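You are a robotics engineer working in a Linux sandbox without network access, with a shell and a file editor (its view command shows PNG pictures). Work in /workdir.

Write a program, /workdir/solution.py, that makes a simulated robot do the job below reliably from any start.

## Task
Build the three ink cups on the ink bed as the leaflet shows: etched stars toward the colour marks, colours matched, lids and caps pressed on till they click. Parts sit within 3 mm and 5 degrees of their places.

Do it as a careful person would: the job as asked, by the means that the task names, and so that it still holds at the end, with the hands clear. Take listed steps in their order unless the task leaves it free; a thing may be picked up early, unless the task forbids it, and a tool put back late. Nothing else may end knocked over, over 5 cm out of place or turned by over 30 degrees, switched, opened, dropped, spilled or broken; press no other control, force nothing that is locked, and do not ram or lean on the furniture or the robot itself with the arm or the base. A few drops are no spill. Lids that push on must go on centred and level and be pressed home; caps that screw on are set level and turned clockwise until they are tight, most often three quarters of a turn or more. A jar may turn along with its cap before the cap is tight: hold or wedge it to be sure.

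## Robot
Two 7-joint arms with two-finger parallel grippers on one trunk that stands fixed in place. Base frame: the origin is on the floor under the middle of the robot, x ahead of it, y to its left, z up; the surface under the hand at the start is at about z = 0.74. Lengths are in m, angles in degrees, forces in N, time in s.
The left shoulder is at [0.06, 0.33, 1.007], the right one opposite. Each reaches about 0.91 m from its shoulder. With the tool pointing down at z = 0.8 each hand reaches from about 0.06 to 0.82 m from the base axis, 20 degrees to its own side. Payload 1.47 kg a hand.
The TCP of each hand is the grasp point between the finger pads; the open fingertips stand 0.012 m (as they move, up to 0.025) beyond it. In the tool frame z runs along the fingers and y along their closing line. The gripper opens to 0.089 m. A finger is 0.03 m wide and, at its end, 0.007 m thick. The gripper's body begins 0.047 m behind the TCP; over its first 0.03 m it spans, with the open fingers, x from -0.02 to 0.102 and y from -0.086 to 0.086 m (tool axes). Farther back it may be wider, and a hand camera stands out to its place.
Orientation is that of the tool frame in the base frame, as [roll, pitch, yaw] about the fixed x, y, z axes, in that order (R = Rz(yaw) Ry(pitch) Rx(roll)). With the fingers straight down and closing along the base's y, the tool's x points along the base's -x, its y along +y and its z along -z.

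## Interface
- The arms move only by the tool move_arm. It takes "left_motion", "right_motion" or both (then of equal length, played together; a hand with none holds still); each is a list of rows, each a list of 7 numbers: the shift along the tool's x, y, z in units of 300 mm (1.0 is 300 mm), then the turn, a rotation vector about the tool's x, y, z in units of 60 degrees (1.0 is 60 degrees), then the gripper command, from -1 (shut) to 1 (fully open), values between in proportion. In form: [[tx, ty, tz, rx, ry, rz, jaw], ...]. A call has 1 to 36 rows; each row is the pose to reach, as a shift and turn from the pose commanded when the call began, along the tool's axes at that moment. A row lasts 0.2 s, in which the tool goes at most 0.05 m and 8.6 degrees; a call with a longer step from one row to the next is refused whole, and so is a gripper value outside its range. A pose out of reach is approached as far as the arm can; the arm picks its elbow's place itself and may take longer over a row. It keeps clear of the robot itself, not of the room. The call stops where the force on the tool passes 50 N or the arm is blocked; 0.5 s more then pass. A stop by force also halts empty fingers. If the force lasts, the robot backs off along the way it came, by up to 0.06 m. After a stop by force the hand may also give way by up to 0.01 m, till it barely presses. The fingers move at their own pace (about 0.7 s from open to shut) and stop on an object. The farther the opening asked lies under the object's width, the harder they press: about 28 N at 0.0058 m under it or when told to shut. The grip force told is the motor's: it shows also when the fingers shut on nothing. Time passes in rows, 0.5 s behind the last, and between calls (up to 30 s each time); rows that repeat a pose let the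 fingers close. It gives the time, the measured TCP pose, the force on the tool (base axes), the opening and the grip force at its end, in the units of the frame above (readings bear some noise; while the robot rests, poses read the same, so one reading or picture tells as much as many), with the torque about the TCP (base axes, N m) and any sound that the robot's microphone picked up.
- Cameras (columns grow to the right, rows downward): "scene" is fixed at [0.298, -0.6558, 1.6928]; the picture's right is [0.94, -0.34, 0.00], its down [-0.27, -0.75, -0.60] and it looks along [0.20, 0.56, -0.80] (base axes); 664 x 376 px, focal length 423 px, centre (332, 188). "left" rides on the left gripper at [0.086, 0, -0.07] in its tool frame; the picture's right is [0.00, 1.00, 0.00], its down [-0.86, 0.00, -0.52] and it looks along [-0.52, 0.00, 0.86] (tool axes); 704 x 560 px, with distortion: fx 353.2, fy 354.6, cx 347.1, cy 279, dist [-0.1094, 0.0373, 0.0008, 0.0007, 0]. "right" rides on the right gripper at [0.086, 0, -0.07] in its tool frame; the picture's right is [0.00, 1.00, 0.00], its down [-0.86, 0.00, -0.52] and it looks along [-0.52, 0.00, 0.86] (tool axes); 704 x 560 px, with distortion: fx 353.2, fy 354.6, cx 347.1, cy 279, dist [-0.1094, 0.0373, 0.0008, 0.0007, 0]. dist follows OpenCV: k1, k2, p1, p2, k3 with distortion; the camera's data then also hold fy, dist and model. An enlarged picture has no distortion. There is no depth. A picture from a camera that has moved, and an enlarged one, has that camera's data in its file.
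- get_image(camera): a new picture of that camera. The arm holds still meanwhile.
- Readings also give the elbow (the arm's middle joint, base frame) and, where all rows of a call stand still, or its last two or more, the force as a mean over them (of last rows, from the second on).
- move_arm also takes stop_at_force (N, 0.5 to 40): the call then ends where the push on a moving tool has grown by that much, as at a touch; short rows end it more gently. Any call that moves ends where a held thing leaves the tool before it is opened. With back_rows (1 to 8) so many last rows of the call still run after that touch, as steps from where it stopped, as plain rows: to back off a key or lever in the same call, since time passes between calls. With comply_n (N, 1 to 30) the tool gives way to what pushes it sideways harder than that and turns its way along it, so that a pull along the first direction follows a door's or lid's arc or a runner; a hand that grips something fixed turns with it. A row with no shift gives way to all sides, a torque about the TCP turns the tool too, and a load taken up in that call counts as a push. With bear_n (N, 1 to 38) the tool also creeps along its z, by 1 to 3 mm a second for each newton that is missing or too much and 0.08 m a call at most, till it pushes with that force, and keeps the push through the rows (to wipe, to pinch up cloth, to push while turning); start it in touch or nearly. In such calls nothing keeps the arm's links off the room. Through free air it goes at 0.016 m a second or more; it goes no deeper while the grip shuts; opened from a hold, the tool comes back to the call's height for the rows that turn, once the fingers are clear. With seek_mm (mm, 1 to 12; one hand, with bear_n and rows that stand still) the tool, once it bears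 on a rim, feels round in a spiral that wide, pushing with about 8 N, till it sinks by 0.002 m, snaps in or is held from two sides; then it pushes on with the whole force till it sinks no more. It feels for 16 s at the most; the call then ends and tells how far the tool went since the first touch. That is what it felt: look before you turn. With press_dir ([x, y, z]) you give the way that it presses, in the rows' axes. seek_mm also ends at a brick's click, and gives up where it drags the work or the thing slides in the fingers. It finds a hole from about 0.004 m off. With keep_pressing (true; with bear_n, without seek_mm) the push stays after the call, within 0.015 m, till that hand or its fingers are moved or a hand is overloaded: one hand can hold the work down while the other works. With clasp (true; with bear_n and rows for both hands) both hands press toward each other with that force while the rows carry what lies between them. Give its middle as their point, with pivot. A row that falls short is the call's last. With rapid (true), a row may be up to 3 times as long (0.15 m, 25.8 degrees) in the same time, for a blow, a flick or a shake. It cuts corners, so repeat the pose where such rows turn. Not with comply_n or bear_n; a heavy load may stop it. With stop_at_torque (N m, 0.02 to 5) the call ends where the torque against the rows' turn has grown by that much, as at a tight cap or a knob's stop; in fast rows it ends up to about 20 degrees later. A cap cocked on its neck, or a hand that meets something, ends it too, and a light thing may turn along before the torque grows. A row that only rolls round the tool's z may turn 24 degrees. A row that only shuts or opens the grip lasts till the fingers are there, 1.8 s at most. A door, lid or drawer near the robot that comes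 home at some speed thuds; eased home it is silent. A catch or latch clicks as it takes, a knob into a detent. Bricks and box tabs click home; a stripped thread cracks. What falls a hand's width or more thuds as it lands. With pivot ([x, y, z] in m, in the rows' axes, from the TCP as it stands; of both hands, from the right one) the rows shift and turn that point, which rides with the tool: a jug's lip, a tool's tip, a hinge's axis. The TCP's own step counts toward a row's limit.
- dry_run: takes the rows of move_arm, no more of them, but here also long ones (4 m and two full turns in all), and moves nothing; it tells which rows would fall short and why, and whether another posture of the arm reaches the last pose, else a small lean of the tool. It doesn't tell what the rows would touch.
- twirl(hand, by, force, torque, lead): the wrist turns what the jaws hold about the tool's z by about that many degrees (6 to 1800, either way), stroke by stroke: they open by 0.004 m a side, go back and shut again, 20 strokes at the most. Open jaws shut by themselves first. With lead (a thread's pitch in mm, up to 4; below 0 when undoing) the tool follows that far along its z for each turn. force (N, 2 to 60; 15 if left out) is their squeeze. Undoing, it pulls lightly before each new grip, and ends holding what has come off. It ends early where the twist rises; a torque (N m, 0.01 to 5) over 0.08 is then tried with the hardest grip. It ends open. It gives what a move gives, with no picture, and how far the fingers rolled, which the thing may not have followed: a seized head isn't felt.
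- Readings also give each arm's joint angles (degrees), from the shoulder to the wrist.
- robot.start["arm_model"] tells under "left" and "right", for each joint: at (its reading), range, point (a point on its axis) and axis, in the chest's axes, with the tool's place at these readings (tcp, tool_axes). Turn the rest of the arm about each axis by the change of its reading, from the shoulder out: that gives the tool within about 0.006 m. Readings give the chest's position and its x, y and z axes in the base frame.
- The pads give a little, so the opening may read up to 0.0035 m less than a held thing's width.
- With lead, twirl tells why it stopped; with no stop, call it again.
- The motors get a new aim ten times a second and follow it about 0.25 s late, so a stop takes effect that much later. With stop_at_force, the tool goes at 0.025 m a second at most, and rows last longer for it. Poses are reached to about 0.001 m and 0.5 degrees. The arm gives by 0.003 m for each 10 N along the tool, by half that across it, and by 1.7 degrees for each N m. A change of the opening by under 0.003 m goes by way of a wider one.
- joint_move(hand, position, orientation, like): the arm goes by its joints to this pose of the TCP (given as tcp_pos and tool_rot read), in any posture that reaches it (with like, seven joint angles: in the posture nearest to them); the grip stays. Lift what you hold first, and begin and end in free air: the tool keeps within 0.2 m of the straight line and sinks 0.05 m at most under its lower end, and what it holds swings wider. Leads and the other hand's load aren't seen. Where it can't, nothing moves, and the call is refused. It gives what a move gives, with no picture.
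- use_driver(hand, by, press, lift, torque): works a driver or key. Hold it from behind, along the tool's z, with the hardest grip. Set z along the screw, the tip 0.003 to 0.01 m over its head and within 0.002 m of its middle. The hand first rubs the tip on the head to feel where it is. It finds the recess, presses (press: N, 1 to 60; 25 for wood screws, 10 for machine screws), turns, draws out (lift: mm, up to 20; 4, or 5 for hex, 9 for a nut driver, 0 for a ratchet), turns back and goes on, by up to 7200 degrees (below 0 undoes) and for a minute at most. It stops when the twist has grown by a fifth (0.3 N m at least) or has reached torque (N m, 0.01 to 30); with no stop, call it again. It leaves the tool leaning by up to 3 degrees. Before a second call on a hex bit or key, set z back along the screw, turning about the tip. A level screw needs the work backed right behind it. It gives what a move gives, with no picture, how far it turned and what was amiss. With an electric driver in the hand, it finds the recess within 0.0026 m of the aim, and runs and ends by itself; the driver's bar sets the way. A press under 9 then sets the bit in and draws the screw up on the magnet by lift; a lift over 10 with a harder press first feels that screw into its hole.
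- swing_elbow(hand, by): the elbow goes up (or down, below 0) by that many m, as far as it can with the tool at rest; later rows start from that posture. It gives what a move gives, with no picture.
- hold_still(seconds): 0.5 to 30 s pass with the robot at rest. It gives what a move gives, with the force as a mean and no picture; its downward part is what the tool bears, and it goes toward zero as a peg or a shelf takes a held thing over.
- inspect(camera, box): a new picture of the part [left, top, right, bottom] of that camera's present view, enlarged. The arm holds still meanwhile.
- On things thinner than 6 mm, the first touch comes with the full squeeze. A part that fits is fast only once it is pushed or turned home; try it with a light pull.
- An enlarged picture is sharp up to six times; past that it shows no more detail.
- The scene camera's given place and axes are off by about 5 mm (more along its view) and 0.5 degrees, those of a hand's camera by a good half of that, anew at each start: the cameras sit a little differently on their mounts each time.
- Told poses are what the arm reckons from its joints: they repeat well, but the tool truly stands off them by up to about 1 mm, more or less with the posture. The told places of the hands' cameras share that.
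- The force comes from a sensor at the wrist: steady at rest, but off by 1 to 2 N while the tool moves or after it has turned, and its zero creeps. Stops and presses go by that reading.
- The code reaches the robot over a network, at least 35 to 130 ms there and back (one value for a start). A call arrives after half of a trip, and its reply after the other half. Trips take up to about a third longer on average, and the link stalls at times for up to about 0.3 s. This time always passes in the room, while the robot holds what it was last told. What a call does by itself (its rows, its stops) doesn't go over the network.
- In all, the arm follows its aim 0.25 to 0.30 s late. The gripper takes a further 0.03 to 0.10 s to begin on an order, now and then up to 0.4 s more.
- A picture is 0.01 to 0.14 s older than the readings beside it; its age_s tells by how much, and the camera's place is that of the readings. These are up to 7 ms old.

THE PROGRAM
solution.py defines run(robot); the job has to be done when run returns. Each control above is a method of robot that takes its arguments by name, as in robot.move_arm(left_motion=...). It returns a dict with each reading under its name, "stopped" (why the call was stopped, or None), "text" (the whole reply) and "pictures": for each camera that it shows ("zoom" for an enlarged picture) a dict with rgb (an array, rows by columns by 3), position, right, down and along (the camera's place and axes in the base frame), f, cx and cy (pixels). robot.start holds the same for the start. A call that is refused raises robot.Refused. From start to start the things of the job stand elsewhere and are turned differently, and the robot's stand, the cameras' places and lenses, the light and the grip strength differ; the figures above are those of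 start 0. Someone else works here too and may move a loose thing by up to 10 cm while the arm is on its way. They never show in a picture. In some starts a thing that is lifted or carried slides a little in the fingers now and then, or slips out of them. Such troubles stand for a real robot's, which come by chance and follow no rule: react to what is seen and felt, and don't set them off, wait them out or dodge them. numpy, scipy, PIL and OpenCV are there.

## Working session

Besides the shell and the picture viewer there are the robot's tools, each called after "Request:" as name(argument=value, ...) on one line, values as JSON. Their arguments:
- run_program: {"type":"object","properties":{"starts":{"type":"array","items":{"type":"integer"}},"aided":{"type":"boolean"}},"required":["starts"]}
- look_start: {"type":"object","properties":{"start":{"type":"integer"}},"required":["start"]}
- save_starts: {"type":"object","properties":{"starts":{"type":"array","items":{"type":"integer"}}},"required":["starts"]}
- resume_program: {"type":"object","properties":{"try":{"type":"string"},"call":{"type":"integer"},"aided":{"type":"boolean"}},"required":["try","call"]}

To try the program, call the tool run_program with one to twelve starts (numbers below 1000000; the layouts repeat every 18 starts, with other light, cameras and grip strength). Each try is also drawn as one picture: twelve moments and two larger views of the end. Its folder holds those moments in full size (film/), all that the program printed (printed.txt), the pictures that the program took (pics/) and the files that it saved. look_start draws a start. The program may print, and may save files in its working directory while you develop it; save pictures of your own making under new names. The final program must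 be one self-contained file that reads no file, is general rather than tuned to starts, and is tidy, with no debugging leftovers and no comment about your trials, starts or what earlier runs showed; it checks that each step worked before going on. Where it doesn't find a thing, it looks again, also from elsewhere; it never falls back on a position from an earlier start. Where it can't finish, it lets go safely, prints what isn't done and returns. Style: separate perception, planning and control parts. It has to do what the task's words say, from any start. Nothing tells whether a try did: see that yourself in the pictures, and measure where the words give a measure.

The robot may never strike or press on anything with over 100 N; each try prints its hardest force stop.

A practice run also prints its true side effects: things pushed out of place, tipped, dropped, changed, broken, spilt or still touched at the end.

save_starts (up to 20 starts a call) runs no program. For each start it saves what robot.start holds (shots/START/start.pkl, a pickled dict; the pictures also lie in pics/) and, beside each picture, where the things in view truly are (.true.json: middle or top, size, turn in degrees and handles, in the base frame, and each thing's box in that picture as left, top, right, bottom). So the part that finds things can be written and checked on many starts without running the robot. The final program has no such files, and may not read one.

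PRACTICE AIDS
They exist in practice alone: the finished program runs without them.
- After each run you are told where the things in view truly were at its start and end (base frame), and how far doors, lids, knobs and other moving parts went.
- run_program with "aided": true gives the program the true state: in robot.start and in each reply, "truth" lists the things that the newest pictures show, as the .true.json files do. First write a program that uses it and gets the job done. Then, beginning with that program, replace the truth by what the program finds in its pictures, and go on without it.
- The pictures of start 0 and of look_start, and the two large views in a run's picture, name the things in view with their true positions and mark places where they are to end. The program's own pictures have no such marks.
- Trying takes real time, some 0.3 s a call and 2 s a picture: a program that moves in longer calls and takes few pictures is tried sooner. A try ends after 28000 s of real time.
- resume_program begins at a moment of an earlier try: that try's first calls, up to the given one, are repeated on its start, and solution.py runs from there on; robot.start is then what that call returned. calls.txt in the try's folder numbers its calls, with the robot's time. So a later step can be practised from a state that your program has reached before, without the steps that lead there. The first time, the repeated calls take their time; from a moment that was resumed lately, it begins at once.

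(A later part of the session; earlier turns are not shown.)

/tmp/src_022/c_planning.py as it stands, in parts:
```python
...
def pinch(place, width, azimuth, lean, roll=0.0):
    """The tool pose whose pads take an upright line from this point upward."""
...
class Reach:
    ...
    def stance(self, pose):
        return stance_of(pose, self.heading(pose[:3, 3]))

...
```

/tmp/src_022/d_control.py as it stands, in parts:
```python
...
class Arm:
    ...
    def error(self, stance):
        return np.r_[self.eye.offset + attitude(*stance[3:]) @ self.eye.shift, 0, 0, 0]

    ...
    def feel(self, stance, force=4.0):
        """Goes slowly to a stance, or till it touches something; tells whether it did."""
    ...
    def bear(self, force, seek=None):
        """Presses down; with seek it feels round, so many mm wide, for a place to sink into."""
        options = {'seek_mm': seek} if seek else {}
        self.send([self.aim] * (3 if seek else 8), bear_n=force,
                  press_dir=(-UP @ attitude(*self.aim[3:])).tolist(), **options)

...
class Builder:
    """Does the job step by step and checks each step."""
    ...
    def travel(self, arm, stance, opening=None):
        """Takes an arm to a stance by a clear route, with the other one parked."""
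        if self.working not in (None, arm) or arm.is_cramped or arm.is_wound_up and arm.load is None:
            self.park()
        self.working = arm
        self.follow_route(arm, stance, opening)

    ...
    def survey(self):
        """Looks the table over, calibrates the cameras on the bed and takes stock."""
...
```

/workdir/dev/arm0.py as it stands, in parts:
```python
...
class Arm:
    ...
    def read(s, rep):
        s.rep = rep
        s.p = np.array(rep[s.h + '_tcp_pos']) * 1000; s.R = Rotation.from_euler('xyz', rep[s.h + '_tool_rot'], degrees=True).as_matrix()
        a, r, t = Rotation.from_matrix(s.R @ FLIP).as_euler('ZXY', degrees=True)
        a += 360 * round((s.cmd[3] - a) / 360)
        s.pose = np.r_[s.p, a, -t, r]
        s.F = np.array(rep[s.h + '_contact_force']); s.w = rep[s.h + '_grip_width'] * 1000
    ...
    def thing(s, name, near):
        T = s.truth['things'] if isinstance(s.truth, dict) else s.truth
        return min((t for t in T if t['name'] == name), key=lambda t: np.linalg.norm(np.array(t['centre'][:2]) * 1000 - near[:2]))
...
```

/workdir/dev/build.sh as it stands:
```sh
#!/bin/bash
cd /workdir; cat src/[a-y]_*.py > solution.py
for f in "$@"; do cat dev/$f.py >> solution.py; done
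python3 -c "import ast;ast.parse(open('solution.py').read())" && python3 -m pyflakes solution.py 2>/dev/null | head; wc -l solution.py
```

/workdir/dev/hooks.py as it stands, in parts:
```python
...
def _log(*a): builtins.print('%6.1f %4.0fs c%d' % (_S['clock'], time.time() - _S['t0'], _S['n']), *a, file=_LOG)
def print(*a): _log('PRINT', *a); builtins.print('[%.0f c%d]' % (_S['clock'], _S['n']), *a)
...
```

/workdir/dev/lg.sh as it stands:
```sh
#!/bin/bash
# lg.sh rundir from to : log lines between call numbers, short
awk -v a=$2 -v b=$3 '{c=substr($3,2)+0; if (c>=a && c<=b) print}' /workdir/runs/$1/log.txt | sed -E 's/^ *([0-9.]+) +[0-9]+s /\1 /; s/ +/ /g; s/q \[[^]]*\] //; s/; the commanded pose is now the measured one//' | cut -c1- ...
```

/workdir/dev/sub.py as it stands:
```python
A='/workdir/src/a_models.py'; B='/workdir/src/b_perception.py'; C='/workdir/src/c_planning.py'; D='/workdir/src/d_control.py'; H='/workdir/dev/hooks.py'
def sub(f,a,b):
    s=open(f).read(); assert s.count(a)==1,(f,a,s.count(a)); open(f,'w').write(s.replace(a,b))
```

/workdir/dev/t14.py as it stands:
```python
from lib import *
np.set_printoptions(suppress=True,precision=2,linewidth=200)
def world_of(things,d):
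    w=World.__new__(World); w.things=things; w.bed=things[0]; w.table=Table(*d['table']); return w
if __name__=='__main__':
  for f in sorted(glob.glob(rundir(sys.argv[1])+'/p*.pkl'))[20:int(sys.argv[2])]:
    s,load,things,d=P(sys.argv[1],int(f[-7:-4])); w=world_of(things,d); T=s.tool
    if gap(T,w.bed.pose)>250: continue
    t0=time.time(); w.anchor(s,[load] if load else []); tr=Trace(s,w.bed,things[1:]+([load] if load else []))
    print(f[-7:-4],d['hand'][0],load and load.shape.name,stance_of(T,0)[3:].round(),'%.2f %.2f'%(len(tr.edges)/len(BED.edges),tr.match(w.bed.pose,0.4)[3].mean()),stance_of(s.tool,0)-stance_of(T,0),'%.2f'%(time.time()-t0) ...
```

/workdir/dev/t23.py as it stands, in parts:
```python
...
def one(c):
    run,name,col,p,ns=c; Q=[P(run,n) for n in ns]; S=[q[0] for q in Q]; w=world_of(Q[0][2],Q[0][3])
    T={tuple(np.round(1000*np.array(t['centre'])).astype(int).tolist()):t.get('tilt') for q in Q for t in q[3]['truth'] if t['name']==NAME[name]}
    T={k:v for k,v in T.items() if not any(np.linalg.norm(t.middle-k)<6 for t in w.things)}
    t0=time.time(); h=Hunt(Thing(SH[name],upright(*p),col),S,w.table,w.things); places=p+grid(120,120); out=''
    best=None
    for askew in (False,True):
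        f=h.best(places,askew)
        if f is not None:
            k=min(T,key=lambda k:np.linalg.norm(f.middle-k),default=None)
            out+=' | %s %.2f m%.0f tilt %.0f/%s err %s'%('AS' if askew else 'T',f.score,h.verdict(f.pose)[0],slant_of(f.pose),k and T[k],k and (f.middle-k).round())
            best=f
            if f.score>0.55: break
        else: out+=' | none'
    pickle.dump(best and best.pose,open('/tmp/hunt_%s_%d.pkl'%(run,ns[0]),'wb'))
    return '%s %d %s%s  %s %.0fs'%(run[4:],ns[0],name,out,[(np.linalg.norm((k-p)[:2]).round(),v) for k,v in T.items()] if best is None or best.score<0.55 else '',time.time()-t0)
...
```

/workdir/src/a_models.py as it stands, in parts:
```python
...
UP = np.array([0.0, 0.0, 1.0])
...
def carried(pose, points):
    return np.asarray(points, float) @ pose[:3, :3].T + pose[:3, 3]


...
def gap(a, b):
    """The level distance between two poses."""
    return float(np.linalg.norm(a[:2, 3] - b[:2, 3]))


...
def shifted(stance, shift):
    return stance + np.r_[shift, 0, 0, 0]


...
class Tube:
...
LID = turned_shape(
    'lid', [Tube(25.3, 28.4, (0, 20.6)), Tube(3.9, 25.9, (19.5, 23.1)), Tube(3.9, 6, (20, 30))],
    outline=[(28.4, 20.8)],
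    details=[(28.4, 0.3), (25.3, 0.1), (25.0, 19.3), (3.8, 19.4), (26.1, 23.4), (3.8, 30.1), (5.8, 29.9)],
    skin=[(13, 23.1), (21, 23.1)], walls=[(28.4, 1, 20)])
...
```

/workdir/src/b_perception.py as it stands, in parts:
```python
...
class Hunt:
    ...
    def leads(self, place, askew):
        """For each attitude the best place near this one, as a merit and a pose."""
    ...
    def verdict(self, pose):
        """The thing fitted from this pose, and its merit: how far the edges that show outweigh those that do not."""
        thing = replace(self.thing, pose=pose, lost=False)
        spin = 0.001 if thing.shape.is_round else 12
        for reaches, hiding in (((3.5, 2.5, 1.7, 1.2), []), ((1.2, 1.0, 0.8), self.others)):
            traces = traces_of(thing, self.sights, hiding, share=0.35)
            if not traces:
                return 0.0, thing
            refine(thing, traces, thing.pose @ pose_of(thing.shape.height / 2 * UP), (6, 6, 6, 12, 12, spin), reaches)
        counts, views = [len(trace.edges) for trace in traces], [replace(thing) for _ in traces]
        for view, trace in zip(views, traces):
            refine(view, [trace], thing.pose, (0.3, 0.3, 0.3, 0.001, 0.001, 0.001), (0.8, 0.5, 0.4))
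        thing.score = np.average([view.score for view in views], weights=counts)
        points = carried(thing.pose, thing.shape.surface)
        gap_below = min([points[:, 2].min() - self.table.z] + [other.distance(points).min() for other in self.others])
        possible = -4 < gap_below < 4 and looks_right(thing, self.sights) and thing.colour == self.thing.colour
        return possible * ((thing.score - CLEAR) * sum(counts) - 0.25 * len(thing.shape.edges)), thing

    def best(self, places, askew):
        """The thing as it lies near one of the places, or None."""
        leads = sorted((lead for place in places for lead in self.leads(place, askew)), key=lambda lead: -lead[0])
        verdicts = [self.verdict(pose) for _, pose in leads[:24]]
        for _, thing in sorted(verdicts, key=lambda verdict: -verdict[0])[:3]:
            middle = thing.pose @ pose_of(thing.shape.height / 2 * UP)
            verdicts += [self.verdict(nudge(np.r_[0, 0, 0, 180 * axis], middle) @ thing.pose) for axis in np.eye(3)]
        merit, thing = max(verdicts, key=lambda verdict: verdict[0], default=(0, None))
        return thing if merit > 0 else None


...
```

View /tmp/m.png

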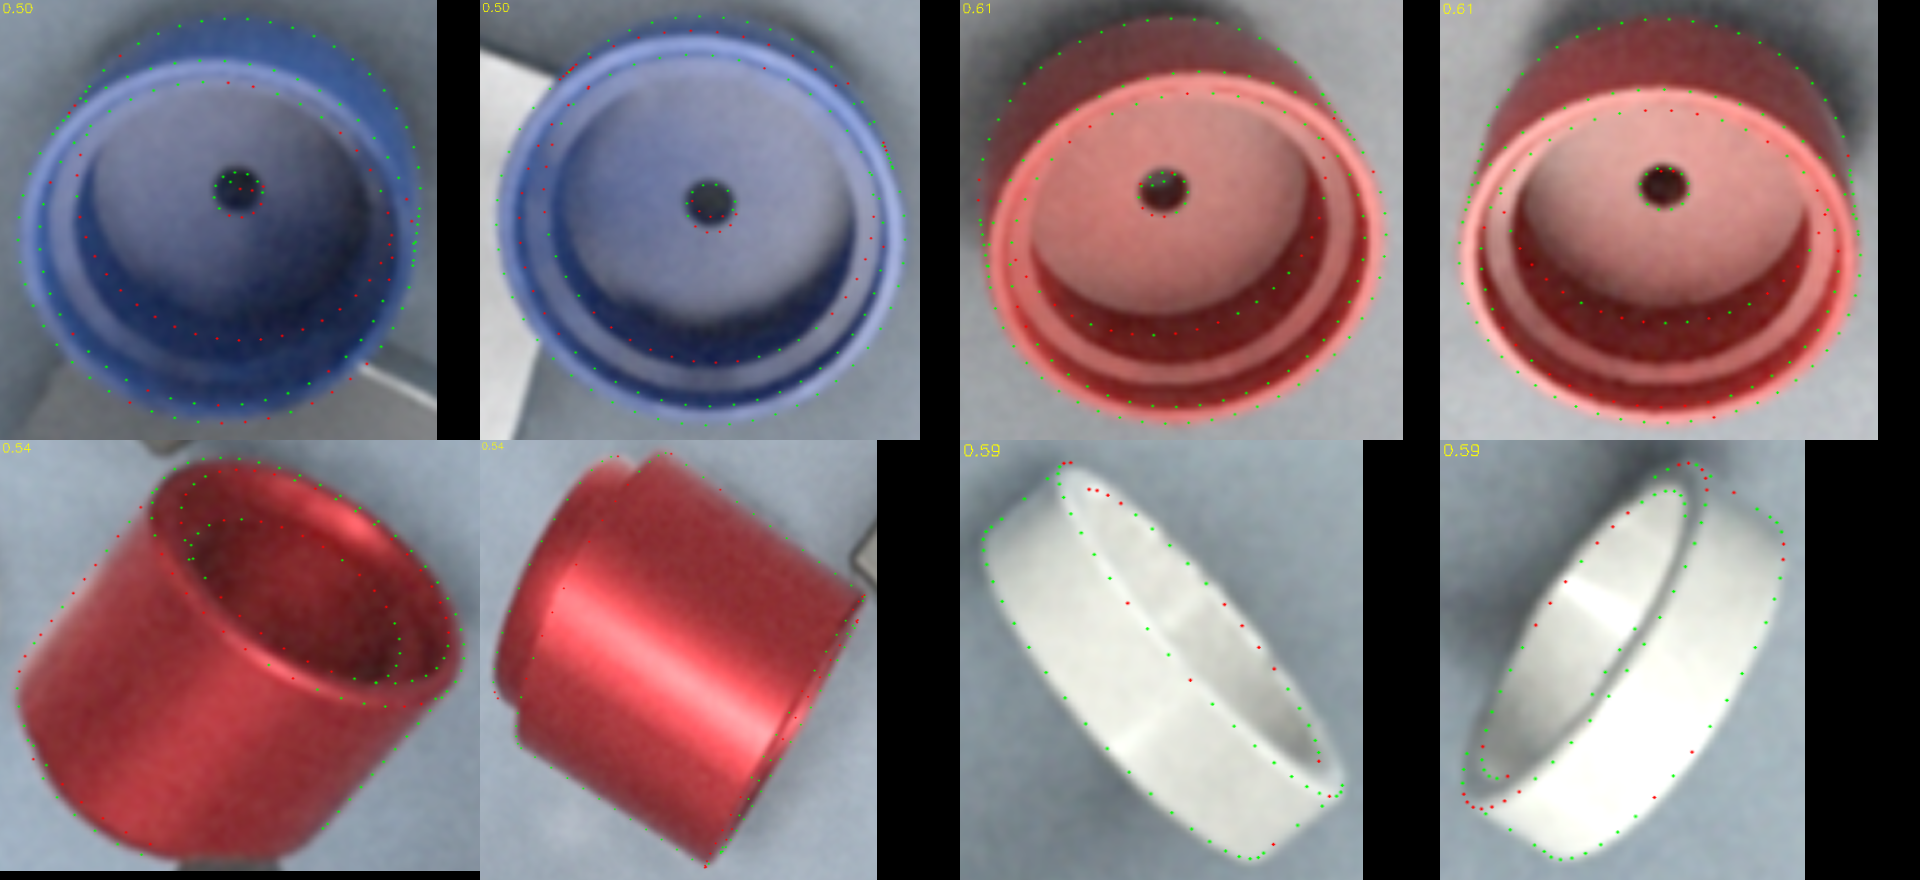

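```bash
cd /workdir/dev; python3 - <<'E'
from sub import *
sub(A,"""    'lid', [Tube(25.3, 28.4, (0, 20.6)), Tube(3.9, 25.9, (19.5, 23.1)), Tube(3.9, 6, (20, 30))],""",
"""    'lid', [Tube(25.3, 28.4, (0, 20.6)), Tube(22, 28.4, (6, 20.6)),
            Tube(3.9, 25.9, (20, 23.1)), Tube(3.9, 6, (20, 30))],""")
sub(A,"(25.3, 0.1), (25.0, 19.3), (3.8, 19.4),","(25.3, 0.1), (21.9, 5.9), (21.8, 19.8), (3.8, 19.9),")
sub(B,'''        verdicts = [self.verdict(pose) for _, pose in leads[:24]]
''','''        tried = []
        for _, pose in leads:
            if len(tried) < 30 and sum(gap(pose, other) < self.thing.shape.radius + 10 for other in tried) < 8:
                tried.append(pose)
        verdicts = [self.verdict(pose) for pose in tried]
''')
sub(B,"- 0.25 * len(thing.shape.edges)), thing","- 0.12 * len(thing.shape.edges)), thing")
E
sed -i 's/for askew in (False,True)/for askew in (False,)/' t23.py; time OMP_NUM_THREADS=1 timeout 560 python3 t23.py | cut -c1-150
```

```text
start0 21 lid | T 0.86 m178 tilt 0/0 err [ 1. 1. -1.]  9s
start0 26 cap | T 0.69 m56 tilt 94/95 err [ 0. 1. -1.]  2s
start0 31 barrel | none [((219.0), 90)] 6s
start0 36 ring | T 0.83 m156 tilt 0/180 err [ 0. -0. -0.]  4s
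start0 41 core | T 0.57 m32 tilt 179/180 err [-0. -0. -2.]  4s
start0 46 plate | T 0.69 m55 tilt 167/168 err [ 0. 1. -2.]  3s
start0 51 cap | T 0.67 m15 tilt 97/None err None  2s
start0 55 barrel | none [((419.0), 180), ((231.0), 90)] 6s
start0 59 ring | T 0.87 m169 tilt 0/180 err [ 0. 0. -1.]  4s
start0 64 plate | T 0.72 m61 tilt 168/168 err [-0. 1. -2.]  3s
start4 23 lid | T 0.62 m111 tilt 171/171 err [ 0. 0. -2.]  10s
start4 28 cap | none [] 2s
start4 33 barrel | T 0.59 m35 tilt 90/90 err [ 0. 0. -2.]  6s
start4 38 ring | none [((46.0), 90)] 4s
start4 44 lid | T 0.80 m124 tilt 0/0 err [1. 1. 0.]  10s
start4 48 cap | T 0.77 m50 tilt 4/180 err [-60. 482.  1.]  2s
start4 52 barrel | T 0.74 m149 tilt 1/0 err [ 0. 1. -1.]  6s
start6 21 lid | T 0.71 m166 tilt 179/180 err [0. 0. 0.]  9s
start6 26 cap | none [] 2s
start6 31 barrel | none [((484.0), 90)] 6s
start6 39 plate | none [((102.0), 0)] 3s
start6 44 cap | none [] 2s
start6 48 barrel | none [((370.0), 90), ((602.0), 90)] 6s
start6 52 ring | T 0.60 m31 tilt 91/90 err [-1. 1. -3.]  4s
start6 56 core | T 0.64 m64 tilt 78/78 err [0. 1. 1.]  5s
start6 60 plate | T 0.80 m86 tilt 180/180 err [-1. 1. -4.]  3s
start8 23 lid | T 0.73 m107 tilt 15/15 err [-1. -1. -1.]  10s
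start8 28 cap | T 0.61 m34 tilt 87/None err None  2s
start8 36 core | T 0.64 m65 tilt 78/78 err [-1. 1. -1.]  5s
start8 41 plate | T 0.82 m155 tilt 1/0 err [-2. -0. -3.]  3s
start8 45 lid | T 0.48 m0 tilt 174/180 err [-1. -0. -1.] [((177.0), 21), ((90.0), 180)] 10s
start8 49 cap | T 0.68 m30 tilt 6/None err None  2s
start8 55 core | T 0.63 m56 tilt 78/None err None  5s
real	1m23.106s
user	2m40.887s
sys	0m0.924s
```

```bash
cd /workdir; cat > dev/e4.py <<'E'

# ---- experiment: touches ----
def _exp(b):
    b.survey(); w = b.world
    for arm, side in zip(b.arms.values(), (1, -1)):
        for y, az, lean in ((88, 0, 0), (0, 0, 0), (0, 60, 0), (0, 0, 30)):
            try:
                place = carried(w.bed.pose, (0, side * y, 0))
                st = arm.reach.stance(pinch(place, 0, -side * az, lean))
                b.travel(arm, shifted(st, 25 * UP), 0.0)
                arm.feel(shifted(st, -6 * UP), 3.0); a = arm.told; fa = _S['rep'][arm.hand + '_contact_force']
                arm.bear(3)
                _log('TOUCH', dict(hand=arm.hand, felt=a.tolist(), fa=fa, told=arm.told.tolist(), f=_S['rep'][arm.hand + '_contact_force'], q=arm.joints, want=(st - arm.error(st)).tolist(), w=arm.width))
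            except Trouble as e: _log('TROUBLE', e)
Builder.build = _exp
Builder.undone = lambda b: []
E
sed -i "/find_fallen/d" dev/hooks.py; dev/build.sh hooks e4
```

```text
2034 solution.py
```

Request:
run_program(starts=[9,14,12,5,27,40], aided=true)

```text
start 9: the program ran to its end; ended at 174 s after 78 calls; force stops 0; side effects: none; picture: runs/024_start9/film.png
truly, at the start (base frame, m): etched plate middle [0.479, 0.33, 0.745], turned -113.0 degrees; etched plate middle [0.581, 0.217, 0.745], turned 79.0 degrees; etched plate middle [0.86, 0.215, 0.745], turned -142.0 degrees; cup frame middle [0.807, -0.066, 0.75], turned -101.0 degrees; doctor ring middle [0.512, -0.039, 0.746], turned 88.0 degrees; doctor ring middle [0.755, 0.213, 0.746], turned 80.0 degrees; doctor ring middle [0.692, 0.083, 0.746], turned 120.0 degrees; cup barrel middle [0.603, 0.346, 0.761], turned 121.0 degrees; cup barrel middle [0.696, 0.365, 0.761], turned 67.0 degrees; cup barrel middle [0.355, 0.183, 0.761], turned 129.0 degrees; magnet core middle [0.728, -0.445, 0.767], turned 152.0 degrees; magnet core middle [0.461, -0.58, 0.767], turned -5.0 degrees; magnet core middle [0.539, -0.374, 0.767], turned 83.0 degrees; cup lid middle [0.839, -0.297, 0.755], turned 66.0 degrees; cup lid middle [0.682, -0.315, 0.755], turned -180.0 degrees; cup lid middle [0.447, -0.186, 0.755], turned 178.0 degrees
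truly, at the end (base frame, m): etched plate middle [0.479, 0.33, 0.745], turned -113.0 degrees; etched plate middle [0.581, 0.217, 0.745], turned 79.0 degrees; etched plate middle [0.86, 0.215, 0.745], turned -142.0 degrees; cup frame middle [0.807, -0.066, 0.75], turned -101.0 degrees; doctor ring middle [0.512, -0.039, 0.746], turned 88.0 degrees; doctor ring middle [0.755, 0.213, 0.746], turned 80.0 degrees; doctor ring middle [0.692, 0.083, 0.746], turned 120.0 degrees; cup barrel middle [0.603, 0.346, 0.761], turned 121.0 degrees; cup barrel middle [0.696, 0.365, 0.761], turned 67.0 degrees; cup barrel middle [0.355, 0.183, 0.761], turned 129.0 degrees; magnet core middle [0.728, -0.445, 0.767], turned 152.0 degrees; magnet core middle [0.461, -0.58, 0.767], turned -5.0 degrees; magnet core middle [0.539, -0.374, 0.767], turned 83.0 degrees; cup lid middle [0.839, -0.297, 0.755], turned 66.0 degrees; cup lid middle [0.682, -0.315, 0.755], turned -180.0 degrees; cup lid middle [0.447, -0.186, 0.755], turned 178.0 degrees
[174 c78] All three ink cups are built.

start 14: the program ran to its end; ended at 165 s after 75 calls; force stops 0; side effects: none; picture: runs/024_start14/film.png
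truly, at the start (base frame, m): etched plate middle [0.461, 0.446, 0.745], turned -109.0 degrees; etched plate middle [0.555, 0.269, 0.745], turned 4.0 degrees; etched plate middle [0.504, -0.015, 0.745], turned 157.0 degrees; cup frame middle [0.773, 0.004, 0.75], turned -96.0 degrees; doctor ring middle [0.455, 0.119, 0.746], turned -36.0 degrees; doctor ring middle [0.677, 0.339, 0.746], turned 77.0 degrees; doctor ring middle [0.747, 0.502, 0.746], turned 70.0 degrees; cup barrel middle [0.821, 0.377, 0.761], turned -73.0 degrees; cup barrel middle [0.772, 0.232, 0.761], turned 54.0 degrees; cup barrel middle [0.374, 0.289, 0.761], turned 15.0 degrees; magnet core middle [0.447, -0.428, 0.767], turned 133.0 degrees; magnet core middle [0.394, -0.207, 0.767], turned 38.0 degrees; magnet core middle [0.471, -0.13, 0.767], turned -142.0 degrees; cup lid middle [0.547, -0.287, 0.755], turned -38.0 degrees; cup lid middle [0.584, -0.433, 0.755], turned -116.0 degrees; cup lid middle [0.659, -0.257, 0.755], turned -32.0 degrees
truly, at the end (base frame, m): etched plate middle [0.461, 0.446, 0.745], turned -109.0 degrees; etched plate middle [0.555, 0.269, 0.745], turned 4.0 degrees; etched plate middle [0.504, -0.015, 0.745], turned 157.0 degrees; cup frame middle [0.773, 0.004, 0.75], turned -96.0 degrees; doctor ring middle [0.455, 0.119, 0.746], turned -36.0 degrees; doctor ring middle [0.677, 0.339, 0.746], turned 77.0 degrees; doctor ring middle [0.747, 0.502, 0.746], turned 70.0 degrees; cup barrel middle [0.821, 0.377, 0.761], turned -73.0 degrees; cup barrel middle [0.772, 0.232, 0.761], turned 54.0 degrees; cup barrel middle [0.374, 0.289, 0.761], turned 15.0 degrees; magnet core middle [0.447, -0.428, 0.767], turned 133.0 degrees; magnet core middle [0.394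, -0.207, 0.767], turned 38.0 degrees; magnet core middle [0.471, -0.13, 0.767], turned -142.0 degrees; cup lid middle [0.547, -0.287, 0.755], turned -38.0 degrees; cup lid middle [0.584, -0.433, 0.755], turned -116.0 degrees; cup lid middle [0.659, -0.257, 0.755], turned -32.0 degrees
[165 c75] All three ink cups are built.

start 12: the program ran to its end; ended at 162 s after 75 calls; force stops 0; side effects: none; picture: runs/024_start12/film.png
truly, at the start (base frame, m): etched plate middle [0.542, 0.345, 0.745], turned -117.0 degrees; etched plate middle [0.48, 0.071, 0.745], turned 56.0 degrees; etched plate middle [0.44, 0.245, 0.745], turned -90.0 degrees; cup frame middle [0.816, -0.024, 0.75], turned -93.0 degrees; doctor ring middle [0.528, -0.109, 0.746], turned -1.0 degrees; doctor ring middle [0.476, 0.513, 0.746], turned 19.0 degrees; doctor ring middle [0.715, 0.289, 0.746], turned 34.0 degrees; cup barrel middle [0.764, 0.366, 0.761], turned 4.0 degrees; cup barrel middle [0.702, 0.47, 0.761], turned -47.0 degrees; cup barrel middle [0.609, 0.199, 0.761], turned -31.0 degrees; magnet core middle [0.499, -0.27, 0.767], turned 84.0 degrees; magnet core middle [0.439, -0.098, 0.767], turned -29.0 degrees; magnet core middle [0.657, -0.311, 0.767], turned 2.0 degrees; cup lid middle [0.61, -0.441, 0.755], turned -148.0 degrees; cup lid middle [0.703, -0.227, 0.755], turned 79.0 degrees; cup lid middle [0.786, -0.465, 0.755], turned -178.0 degrees
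truly, at the end (base frame, m): etched plate middle [0.542, 0.345, 0.745], turned -117.0 degrees; etched plate middle [0.48, 0.071, 0.745], turned 56.0 degrees; etched plate middle [0.44, 0.245, 0.745], turned -90.0 degrees; cup frame middle [0.816, -0.024, 0.75], turned -93.0 degrees; doctor ring middle [0.528, -0.109, 0.746], turned -1.0 degrees; doctor ring middle [0.476, 0.513, 0.746], turned 19.0 degrees; doctor ring middle [0.715, 0.289, 0.746], turned 34.0 degrees; cup barrel middle [0.764, 0.366, 0.761], turned 4.0 degrees; cup barrel middle [0.702, 0.47, 0.761], turned -47.0 degrees; cup barrel middle [0.609, 0.199, 0.761], turned -31.0 degrees; magnet core middle [0.499, -0.27, 0.767], turned 84.0 degrees; magnet core middle [0.439, -0.098, 0.767], turned -29.0 degrees; magnet core middle [0.657, -0.311, 0.767], turned 2.0 degrees; cup lid middle [0.61, -0.441, 0.755], turned -148.0 degrees; cup lid middle [0.703, -0.227, 0.755], turned 79.0 degrees; cup lid middle [0.786, -0.465, 0.755], turned -178.0 degrees
[162 c75] All three ink cups are built.

start 5: the program ran to its end; ended at 124 s after 64 calls; force stops 0; side effects: none; picture: runs/024_start5/film.png
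truly, at the start (base frame, m): etched plate middle [0.583, 0.344, 0.745], turned -171.0 degrees; etched plate middle [0.577, 0.164, 0.745], turned 113.0 degrees; etched plate middle [0.367, 0.159, 0.745], turned -168.0 degrees; cup frame middle [0.798, -0.1, 0.75], turned -90.0 degrees; doctor ring middle [0.662, 0.294, 0.746], turned -96.0 degrees; doctor ring middle [0.755, 0.353, 0.746], turned 14.0 degrees; doctor ring middle [0.767, 0.173, 0.746], turned 32.0 degrees; cup barrel middle [0.388, 0.291, 0.761], turned 26.0 degrees; cup barrel middle [0.743, 0.272, 0.761], turned 151.0 degrees; cup barrel middle [0.535, 0.011, 0.761], turned -13.0 degrees; magnet core middle [0.605, -0.459, 0.767], turned 80.0 degrees; magnet core middle [0.704, -0.552, 0.767], turned -89.0 degrees; magnet core middle [0.472, -0.181, 0.767], turned 87.0 degrees; cup lid middle [0.796, -0.349, 0.755], turned -150.0 degrees; cup lid middle [0.525, -0.107, 0.755], turned -16.0 degrees; cup lid middle [0.44, -0.397, 0.755], turned 73.0 degrees
truly, at the end (base frame, m): etched plate middle [0.583, 0.344, 0.745], turned -171.0 degrees; etched plate middle [0.577, 0.164, 0.745], turned 113.0 degrees; etched plate middle [0.367, 0.159, 0.745], turned -168.0 degrees; cup frame middle [0.798, -0.1, 0.75], turned -90.0 degrees; doctor ring middle [0.755, 0.353, 0.746], turned 14.0 degrees; doctor ring middle [0.767, 0.173, 0.746], turned 32.0 degrees; cup barrel middle [0.388, 0.291, 0.761], turned 26.0 degrees; cup barrel middle [0.535, 0.011, 0.761], turned -13.0 degrees; magnet core middle [0.605, -0.459, 0.767], turned 80.0 degrees; magnet core middle [0.704, -0.552, 0.767], turned -89.0 degrees; magnet core middle [0.472, -0.181, 0.767], turned 87.0 degrees; cup lid middle [0.796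, -0.349, 0.755], turned -150.0 degrees; cup lid middle [0.525, -0.107, 0.755], turned -16.0 degrees; cup lid middle [0.44, -0.397, 0.755], turned 73.0 degrees; filler cap middle [0.695, -0.295, 0.747], turned -149.0 degrees; filler cap middle [0.482, -0.263, 0.747], turned -110.0 degrees
[124 c64] A hand was not parked: the hand fell short of its goal.
[124 c64] All three ink cups are built.

start 27: the program ran to its end; ended at 175 s after 78 calls; force stops 0; side effects: none; picture: runs/024_start27/film.png
truly, at the start (base frame, m): etched plate middle [0.479, 0.33, 0.745], turned -113.0 degrees; etched plate middle [0.581, 0.217, 0.745], turned 79.0 degrees; etched plate middle [0.86, 0.215, 0.745], turned -142.0 degrees; cup frame middle [0.807, -0.066, 0.75], turned -101.0 degrees; doctor ring middle [0.512, -0.039, 0.746], turned 88.0 degrees; doctor ring middle [0.755, 0.213, 0.746], turned 80.0 degrees; doctor ring middle [0.692, 0.083, 0.746], turned 120.0 degrees; cup barrel middle [0.603, 0.346, 0.761], turned 121.0 degrees; cup barrel middle [0.696, 0.365, 0.761], turned 67.0 degrees; cup barrel middle [0.355, 0.183, 0.761], turned 129.0 degrees; magnet core middle [0.728, -0.445, 0.767], turned 152.0 degrees; magnet core middle [0.461, -0.58, 0.767], turned -5.0 degrees; magnet core middle [0.539, -0.374, 0.767], turned 83.0 degrees; cup lid middle [0.839, -0.297, 0.755], turned 66.0 degrees; cup lid middle [0.682, -0.315, 0.755], turned -180.0 degrees; cup lid middle [0.447, -0.186, 0.755], turned 178.0 degrees
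truly, at the end (base frame, m): etched plate middle [0.479, 0.33, 0.745], turned -113.0 degrees; etched plate middle [0.581, 0.217, 0.745], turned 79.0 degrees; etched plate middle [0.86, 0.215, 0.745], turned -142.0 degrees; cup frame middle [0.807, -0.066, 0.75], turned -101.0 degrees; doctor ring middle [0.512, -0.039, 0.746], turned 88.0 degrees; doctor ring middle [0.755, 0.213, 0.746], turned 80.0 degrees; doctor ring middle [0.692, 0.083, 0.746], turned 120.0 degrees; cup barrel middle [0.603, 0.346, 0.761], turned 121.0 degrees; cup barrel middle [0.696, 0.365, 0.761], turned 67.0 degrees; cup barrel middle [0.355, 0.183, 0.761], turned 129.0 degrees; magnet core middle [0.728, -0.445, 0.767], turned 152.0 degrees; magnet core middle [0.461, -0.58, 0.767], turned -5.0 degrees; magnet core middle [0.539, -0.374, 0.767], turned 83.0 degrees; cup lid middle [0.839, -0.297, 0.755], turned 66.0 degrees; cup lid middle [0.682, -0.315, 0.755], turned -180.0 degrees; cup lid middle [0.447, -0.186, 0.755], turned 178.0 degrees
[175 c78] All three ink cups are built.

start 40: the program crashed; ended at 77 s after 46 calls; force stops 0; side effects: none; picture: runs/024_start40/film.png
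truly, at the start (base frame, m): etched plate middle [0.604, 0.379, 0.745], turned -84.0 degrees; etched plate middle [0.369, 0.308, 0.745], turned -79.0 degrees; etched plate middle [0.386, 0.15, 0.745], turned -66.0 degrees; cup frame middle [0.785, -0.166, 0.75], turned -86.0 degrees; doctor ring middle [0.594, 0.124, 0.746], turned 6.0 degrees; doctor ring middle [0.608, 0.261, 0.746], turned -150.0 degrees; doctor ring middle [0.842, 0.286, 0.746], turned -180.0 degrees; cup barrel middle [0.522, -0.053, 0.761], turned 174.0 degrees; cup barrel middle [0.829, 0.424, 0.761], turned 156.0 degrees; cup barrel middle [0.861, 0.155, 0.761], turned -149.0 degrees; magnet core middle [0.559, -0.227, 0.767], turned -8.0 degrees; magnet core middle [0.456, -0.342, 0.767], turned -10.0 degrees; magnet core middle [0.429, -0.557, 0.767], turned -112.0 degrees; cup lid middle [0.551, -0.393, 0.755], turned -86.0 degrees; cup lid middle [0.478, -0.138, 0.755], turned -91.0 degrees; cup lid middle [0.727, -0.471, 0.755], turned 166.0 degrees
truly, at the end (base frame, m): etched plate middle [0.604, 0.379, 0.745], turned -84.0 degrees; etched plate middle [0.369, 0.308, 0.745], turned -79.0 degrees; etched plate middle [0.386, 0.15, 0.745], turned -66.0 degrees; cup frame middle [0.785, -0.166, 0.75], turned -86.0 degrees; doctor ring middle [0.594, 0.124, 0.746], turned 6.0 degrees; doctor ring middle [0.608, 0.261, 0.746], turned -150.0 degrees; doctor ring middle [0.842, 0.286, 0.746], turned -180.0 degrees; cup barrel middle [0.522, -0.053, 0.761], turned 174.0 degrees; cup barrel middle [0.829, 0.424, 0.761], turned 156.0 degrees; cup barrel middle [0.861, 0.155, 0.761], turned -149.0 degrees; magnet core middle [0.559, -0.227, 0.767], turned -8.0 degrees; magnet core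 middle [0.456, -0.342, 0.767], turned -10.0 degrees; magnet core middle [0.429, -0.557, 0.767], turned -112.0 degrees; cup lid middle [0.551, -0.393, 0.755], turned -86.0 degrees; cup lid middle [0.478, -0.138, 0.755], turned -91.0 degrees; cup lid middle [0.727, -0.471, 0.755], turned 166.0 degrees
Traceback (most recent call last):
  File "solution.py", line 2016, in run
    try: _run(_Robot(robot))
         ~~~~^^^^^^^^^^^^^^^
  File "solution.py", line 1940, in run
    builder.build()
    ~~~~~~~~~~~~~^^
  File "solution.py", line 2022, in _exp
    b.survey(); w = b.world
    ~~~~~~~~^^
  File "solution.py", line 1968, in g
    r = f(*a, **k)
  File "solution.py", line 1712, in survey
    self.world = World(bed, sights)
                 ~~~~~^^^^^^^^^^^^^
  File "solution.py", line 1000, in __init__
    self.restock(sights)
    ~~~~~~~~~~~~^^^^^^^^
  File "solution.py", line 1021, in restock
    for found in take_stock(self.wanting(), sights, self.table, present):
                 ~~~~~~~~~~^^^^^^^^^^^^^^^^^^^^^^^^^^^^^^^^^^^^^^^^^^^^^
  File "solution.py", line 1968, in g
    r = f(*a, **k)
  File "solution.py", line 798, in take_stock
    options += candidates(shape, sights, table.z, count + alike + 4, table, known)
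               ~~~~~~~~~~^^^^^^^^^^^^^^^^^^^^^^^^^^^^^^^^^^^^^^^^^^^^^^^^^^^^^^^^^
  File "solution.py", line 785, in candidates
    things = [thing for thing in things if locate(thing, sights, others, span)]
                                           ~~~~~~^^^^^^^^^^^^^^^^^^^^^^^^^^^^^
  File "solution.py", line 660, in locate
    traces = traces_of(thing, sights, others, share)
  File "solution.py", line 629, in traces_of
    traces = [Trace(sight, thing, others) for sight in sights]
              ~~~~~^^^^^^^^^^^^^^^^^^^^^^
  File "solution.py", line 574, in __init__
    seen = sight.shows(points[facing], hiding)
  File "solution.py", line 513, in shows
    seen = sampled(self.clear, self.project(points)[0][None], cv2.INTER_NEAREST)[0] > 0
           ~~~~~~~^^^^^^^^^^^^^^^^^^^^^^^^^^^^^^^^^^^^^^^^^^^^^^^^^^^^^^^^^^^^^^
  File "solution.py", line 446, in sampled
    return cv2.remap(image, pixels[..., 0], pixels[..., 1], interpolation)
           ~~~~~~~~~^^^^^^^^^^^^^^^^^^^^^^^^^^^^^^^^^^^^^^^^^^^^^^^^^^^^^^
cv2.error: OpenCV(4.12.0) /io/opencv/modules/imgproc/src/imgwarp.cpp:1703: error: (-215:Assertion failed) !_map1.empty() in function 'remap'
```

```bash
cd /workdir; python3 - <<'E'
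import glob,numpy as np
np.set_printoptions(suppress=True,precision=2)
for r in sorted(glob.glob('runs/024*')):
    L=open(r+'/log.txt').read().split('\n'); T=[eval(l.split('TOUCH ')[1]) for l in L if 'TOUCH' in l]
    for h in ('left','right'):
        Q=[t for t in T if t['hand']==h]
        print(r[9:],h[0],'told',np.array([t['told'][2] for t in Q]),'felt',np.array([t['felt'][2] for t in Q]),'miss',np.array([t['told'][2]-t['want'][2] for t in Q]),[t['f'][2] for t in Q])
E
grep -n "TROUBLE" runs/024_start5/log.txt | head -3; dev/lg.sh 024_start5 44 53 220 | cut -c1-200 | grep -v TOUCH | tail -12;  grep -E "c(49|50|51) " runs/024_start5/log.txt | grep -o "q \[[^]]*\]"
```

```text
start12 l told [780.4 780.4 780.2 784.4] felt [780.4 780.4 780.2 784.6] miss [0.37 0.38 0.18 0.02] [2.7, 2.4, 3.4, 2.7]
start12 r told [780.5 780.3 780.7 784.6] felt [780.5 780.3 780.7 784.6] miss [0.83 0.63 1.03 0.2 ] [2.6, 3.9, 3.2, 3.3]
start14 l told [780.2 780.  780.3 784.4] felt [780.2 780.  780.3 784.4] miss [ 0.22  0.02  0.32 -0.03] [2.7, 2.3, 3.2, 3.6]
start14 r told [779.8 779.9 779.7 784.2] felt [779.8 779.9 779.8 784.2] miss [ 0.15  0.25  0.05 -0.3 ] [2.4, 2.6, 3.3, 3.5]
start27 l told [780.4 780.4 780.3 784.7] felt [780.4 781.9 780.3 784.7] miss [0.57 0.58 0.48 0.61] [2.8, 3.4, 2.8, 3.2]
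start27 r told [780.5 780.6 780.4 785.1] felt [780.5 780.6 780.4 785.2] miss [0.43 0.52 0.32 0.69] [2.3, 2.3, 4.5, 2.9]
start40 l told [] felt [] miss [] []
start40 r told [] felt [] miss [] []
start5 l told [780.2 780.2 780.5] felt [780.2 781.3 781.2] miss [0.33 0.32 0.62] [3.1, 3.0, 2.9]
start5 r told [] felt [] miss [] []
start9 l told [780.4 780.3 780.4 784.8] felt [780.3 780.6 780.6 784.8] miss [0.47 0.37 0.47 0.6 ] [3.2, 3.0, 3.0, 3.4]
start9 r told [779.1 778.9 778.8 782.7] felt [779.1 778.9 778.8 782.8] miss [0.82 0.62 0.52 0.19] [2.4, 4.1, 2.7, 3.4]
67: 118.0  157s c59 TROUBLE the hand fell short of its goal
69: 120.2  160s c60 TROUBLE the hand fell short of its goal
71: 121.8  161s c61 TROUBLE the hand fell short of its goal
77.1 c46 r 15 [ 350.8 -429.4 999.6 0.3 10. 0.1] dev [ 0.7 -0.3 -0.4] w88.8 F [0.3 0.1 0.7] e1156 dt3.7 
77.1 c46 stock {'plate': 3, 'frame': 1, 'ring': 3, 'barrel': 3, 'core': 3, 'lid': 3, 'cap': 3, 'leaflet': 1} []
77.1 c46 bed [ 649.3 -100.2 754.8 -0. 0. -0. ] ['red', 'blue', 'yellow'] [('bed', [649.0, -100.0], 0.75), ('cap', [732.0, -273.0], 0.79), ('frame', [797.0, -100.0], 0.78), ('leaflet', [872.0, -137.0],
77.1 c46 left mount [ 1.6 -2.7 -2.7 0.2 0. -0.2] shift [-0.2 0. 1. ] offset [-0.6 0.1 0.1]
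77.1 c46 right mount [ 2.3 -1.1 -8.8 0.1 -0. 0.1] shift [0.1 0.6 1. ] offset [ 0.6 -0.1 -0.1]
91.5 c47 l 23 [648.9 -12. 803.6 0.2 0. 0.1] dev [-0.4 0.2 -0.5] w0.0 F [ 0.8 0. -0.8] e1128 dt14.4 
94.3 c48 l 11 {'stop_at_force': 3.0} [649.2 -12.3 779.4 0.1 -0. 0.1] dev [-0.1 -0.1 6.3] w0.0 F [-0.3 0.1 0.4] e1118 dt2.8 STOP 
96.5 c49 l 8 {'bear_n': 3} [649.3 -12.4 779.4 0.1 -0. 0.1] dev [ 0. -0.2 -0. ] w0.0 F [-1.4 1.1 3.1] e1117 dt2.2 
97.9 c50 l 4 [649.1 -11.5 862.5 0.1 0.1 0.1] dev [-0.2 0.9 -1.9] w0.0 F [-0.4 0.1 0.2] e1143 dt1.4 
99.9 c51 l 7 [637. -91.4 803.5 -0. -0.1 0.1] dev [-0.2 0. -0.6] w0.0 F [ 0. -0.1 0.3] e1067 dt2.0 
102.8 c52 l 12 {'stop_at_force': 3.0} [644.4 -96.5 780.5 0. 0. 0. ] dev [-4.9 3.7 7.4] w0.0 F [ 0.1 0.1 -0.2] e1019 dt2.9 ['left hand out of reach, approached as far as the arm can: row 10 (row 10: th
105.0 c53 l 8 {'bear_n': 3} [643.9 -97.7 779.4 -0.1 -0. -0.1] dev [-5.4 2.5 6.3] w0.0 F [-1.2 0.1 3. ] e1016 dt2.2 
q [-133  -59  151   64   28   64   18]
q [-132  -54  147   60   27   73   18]
q [-133  -70  148   39   31   77   27]
```

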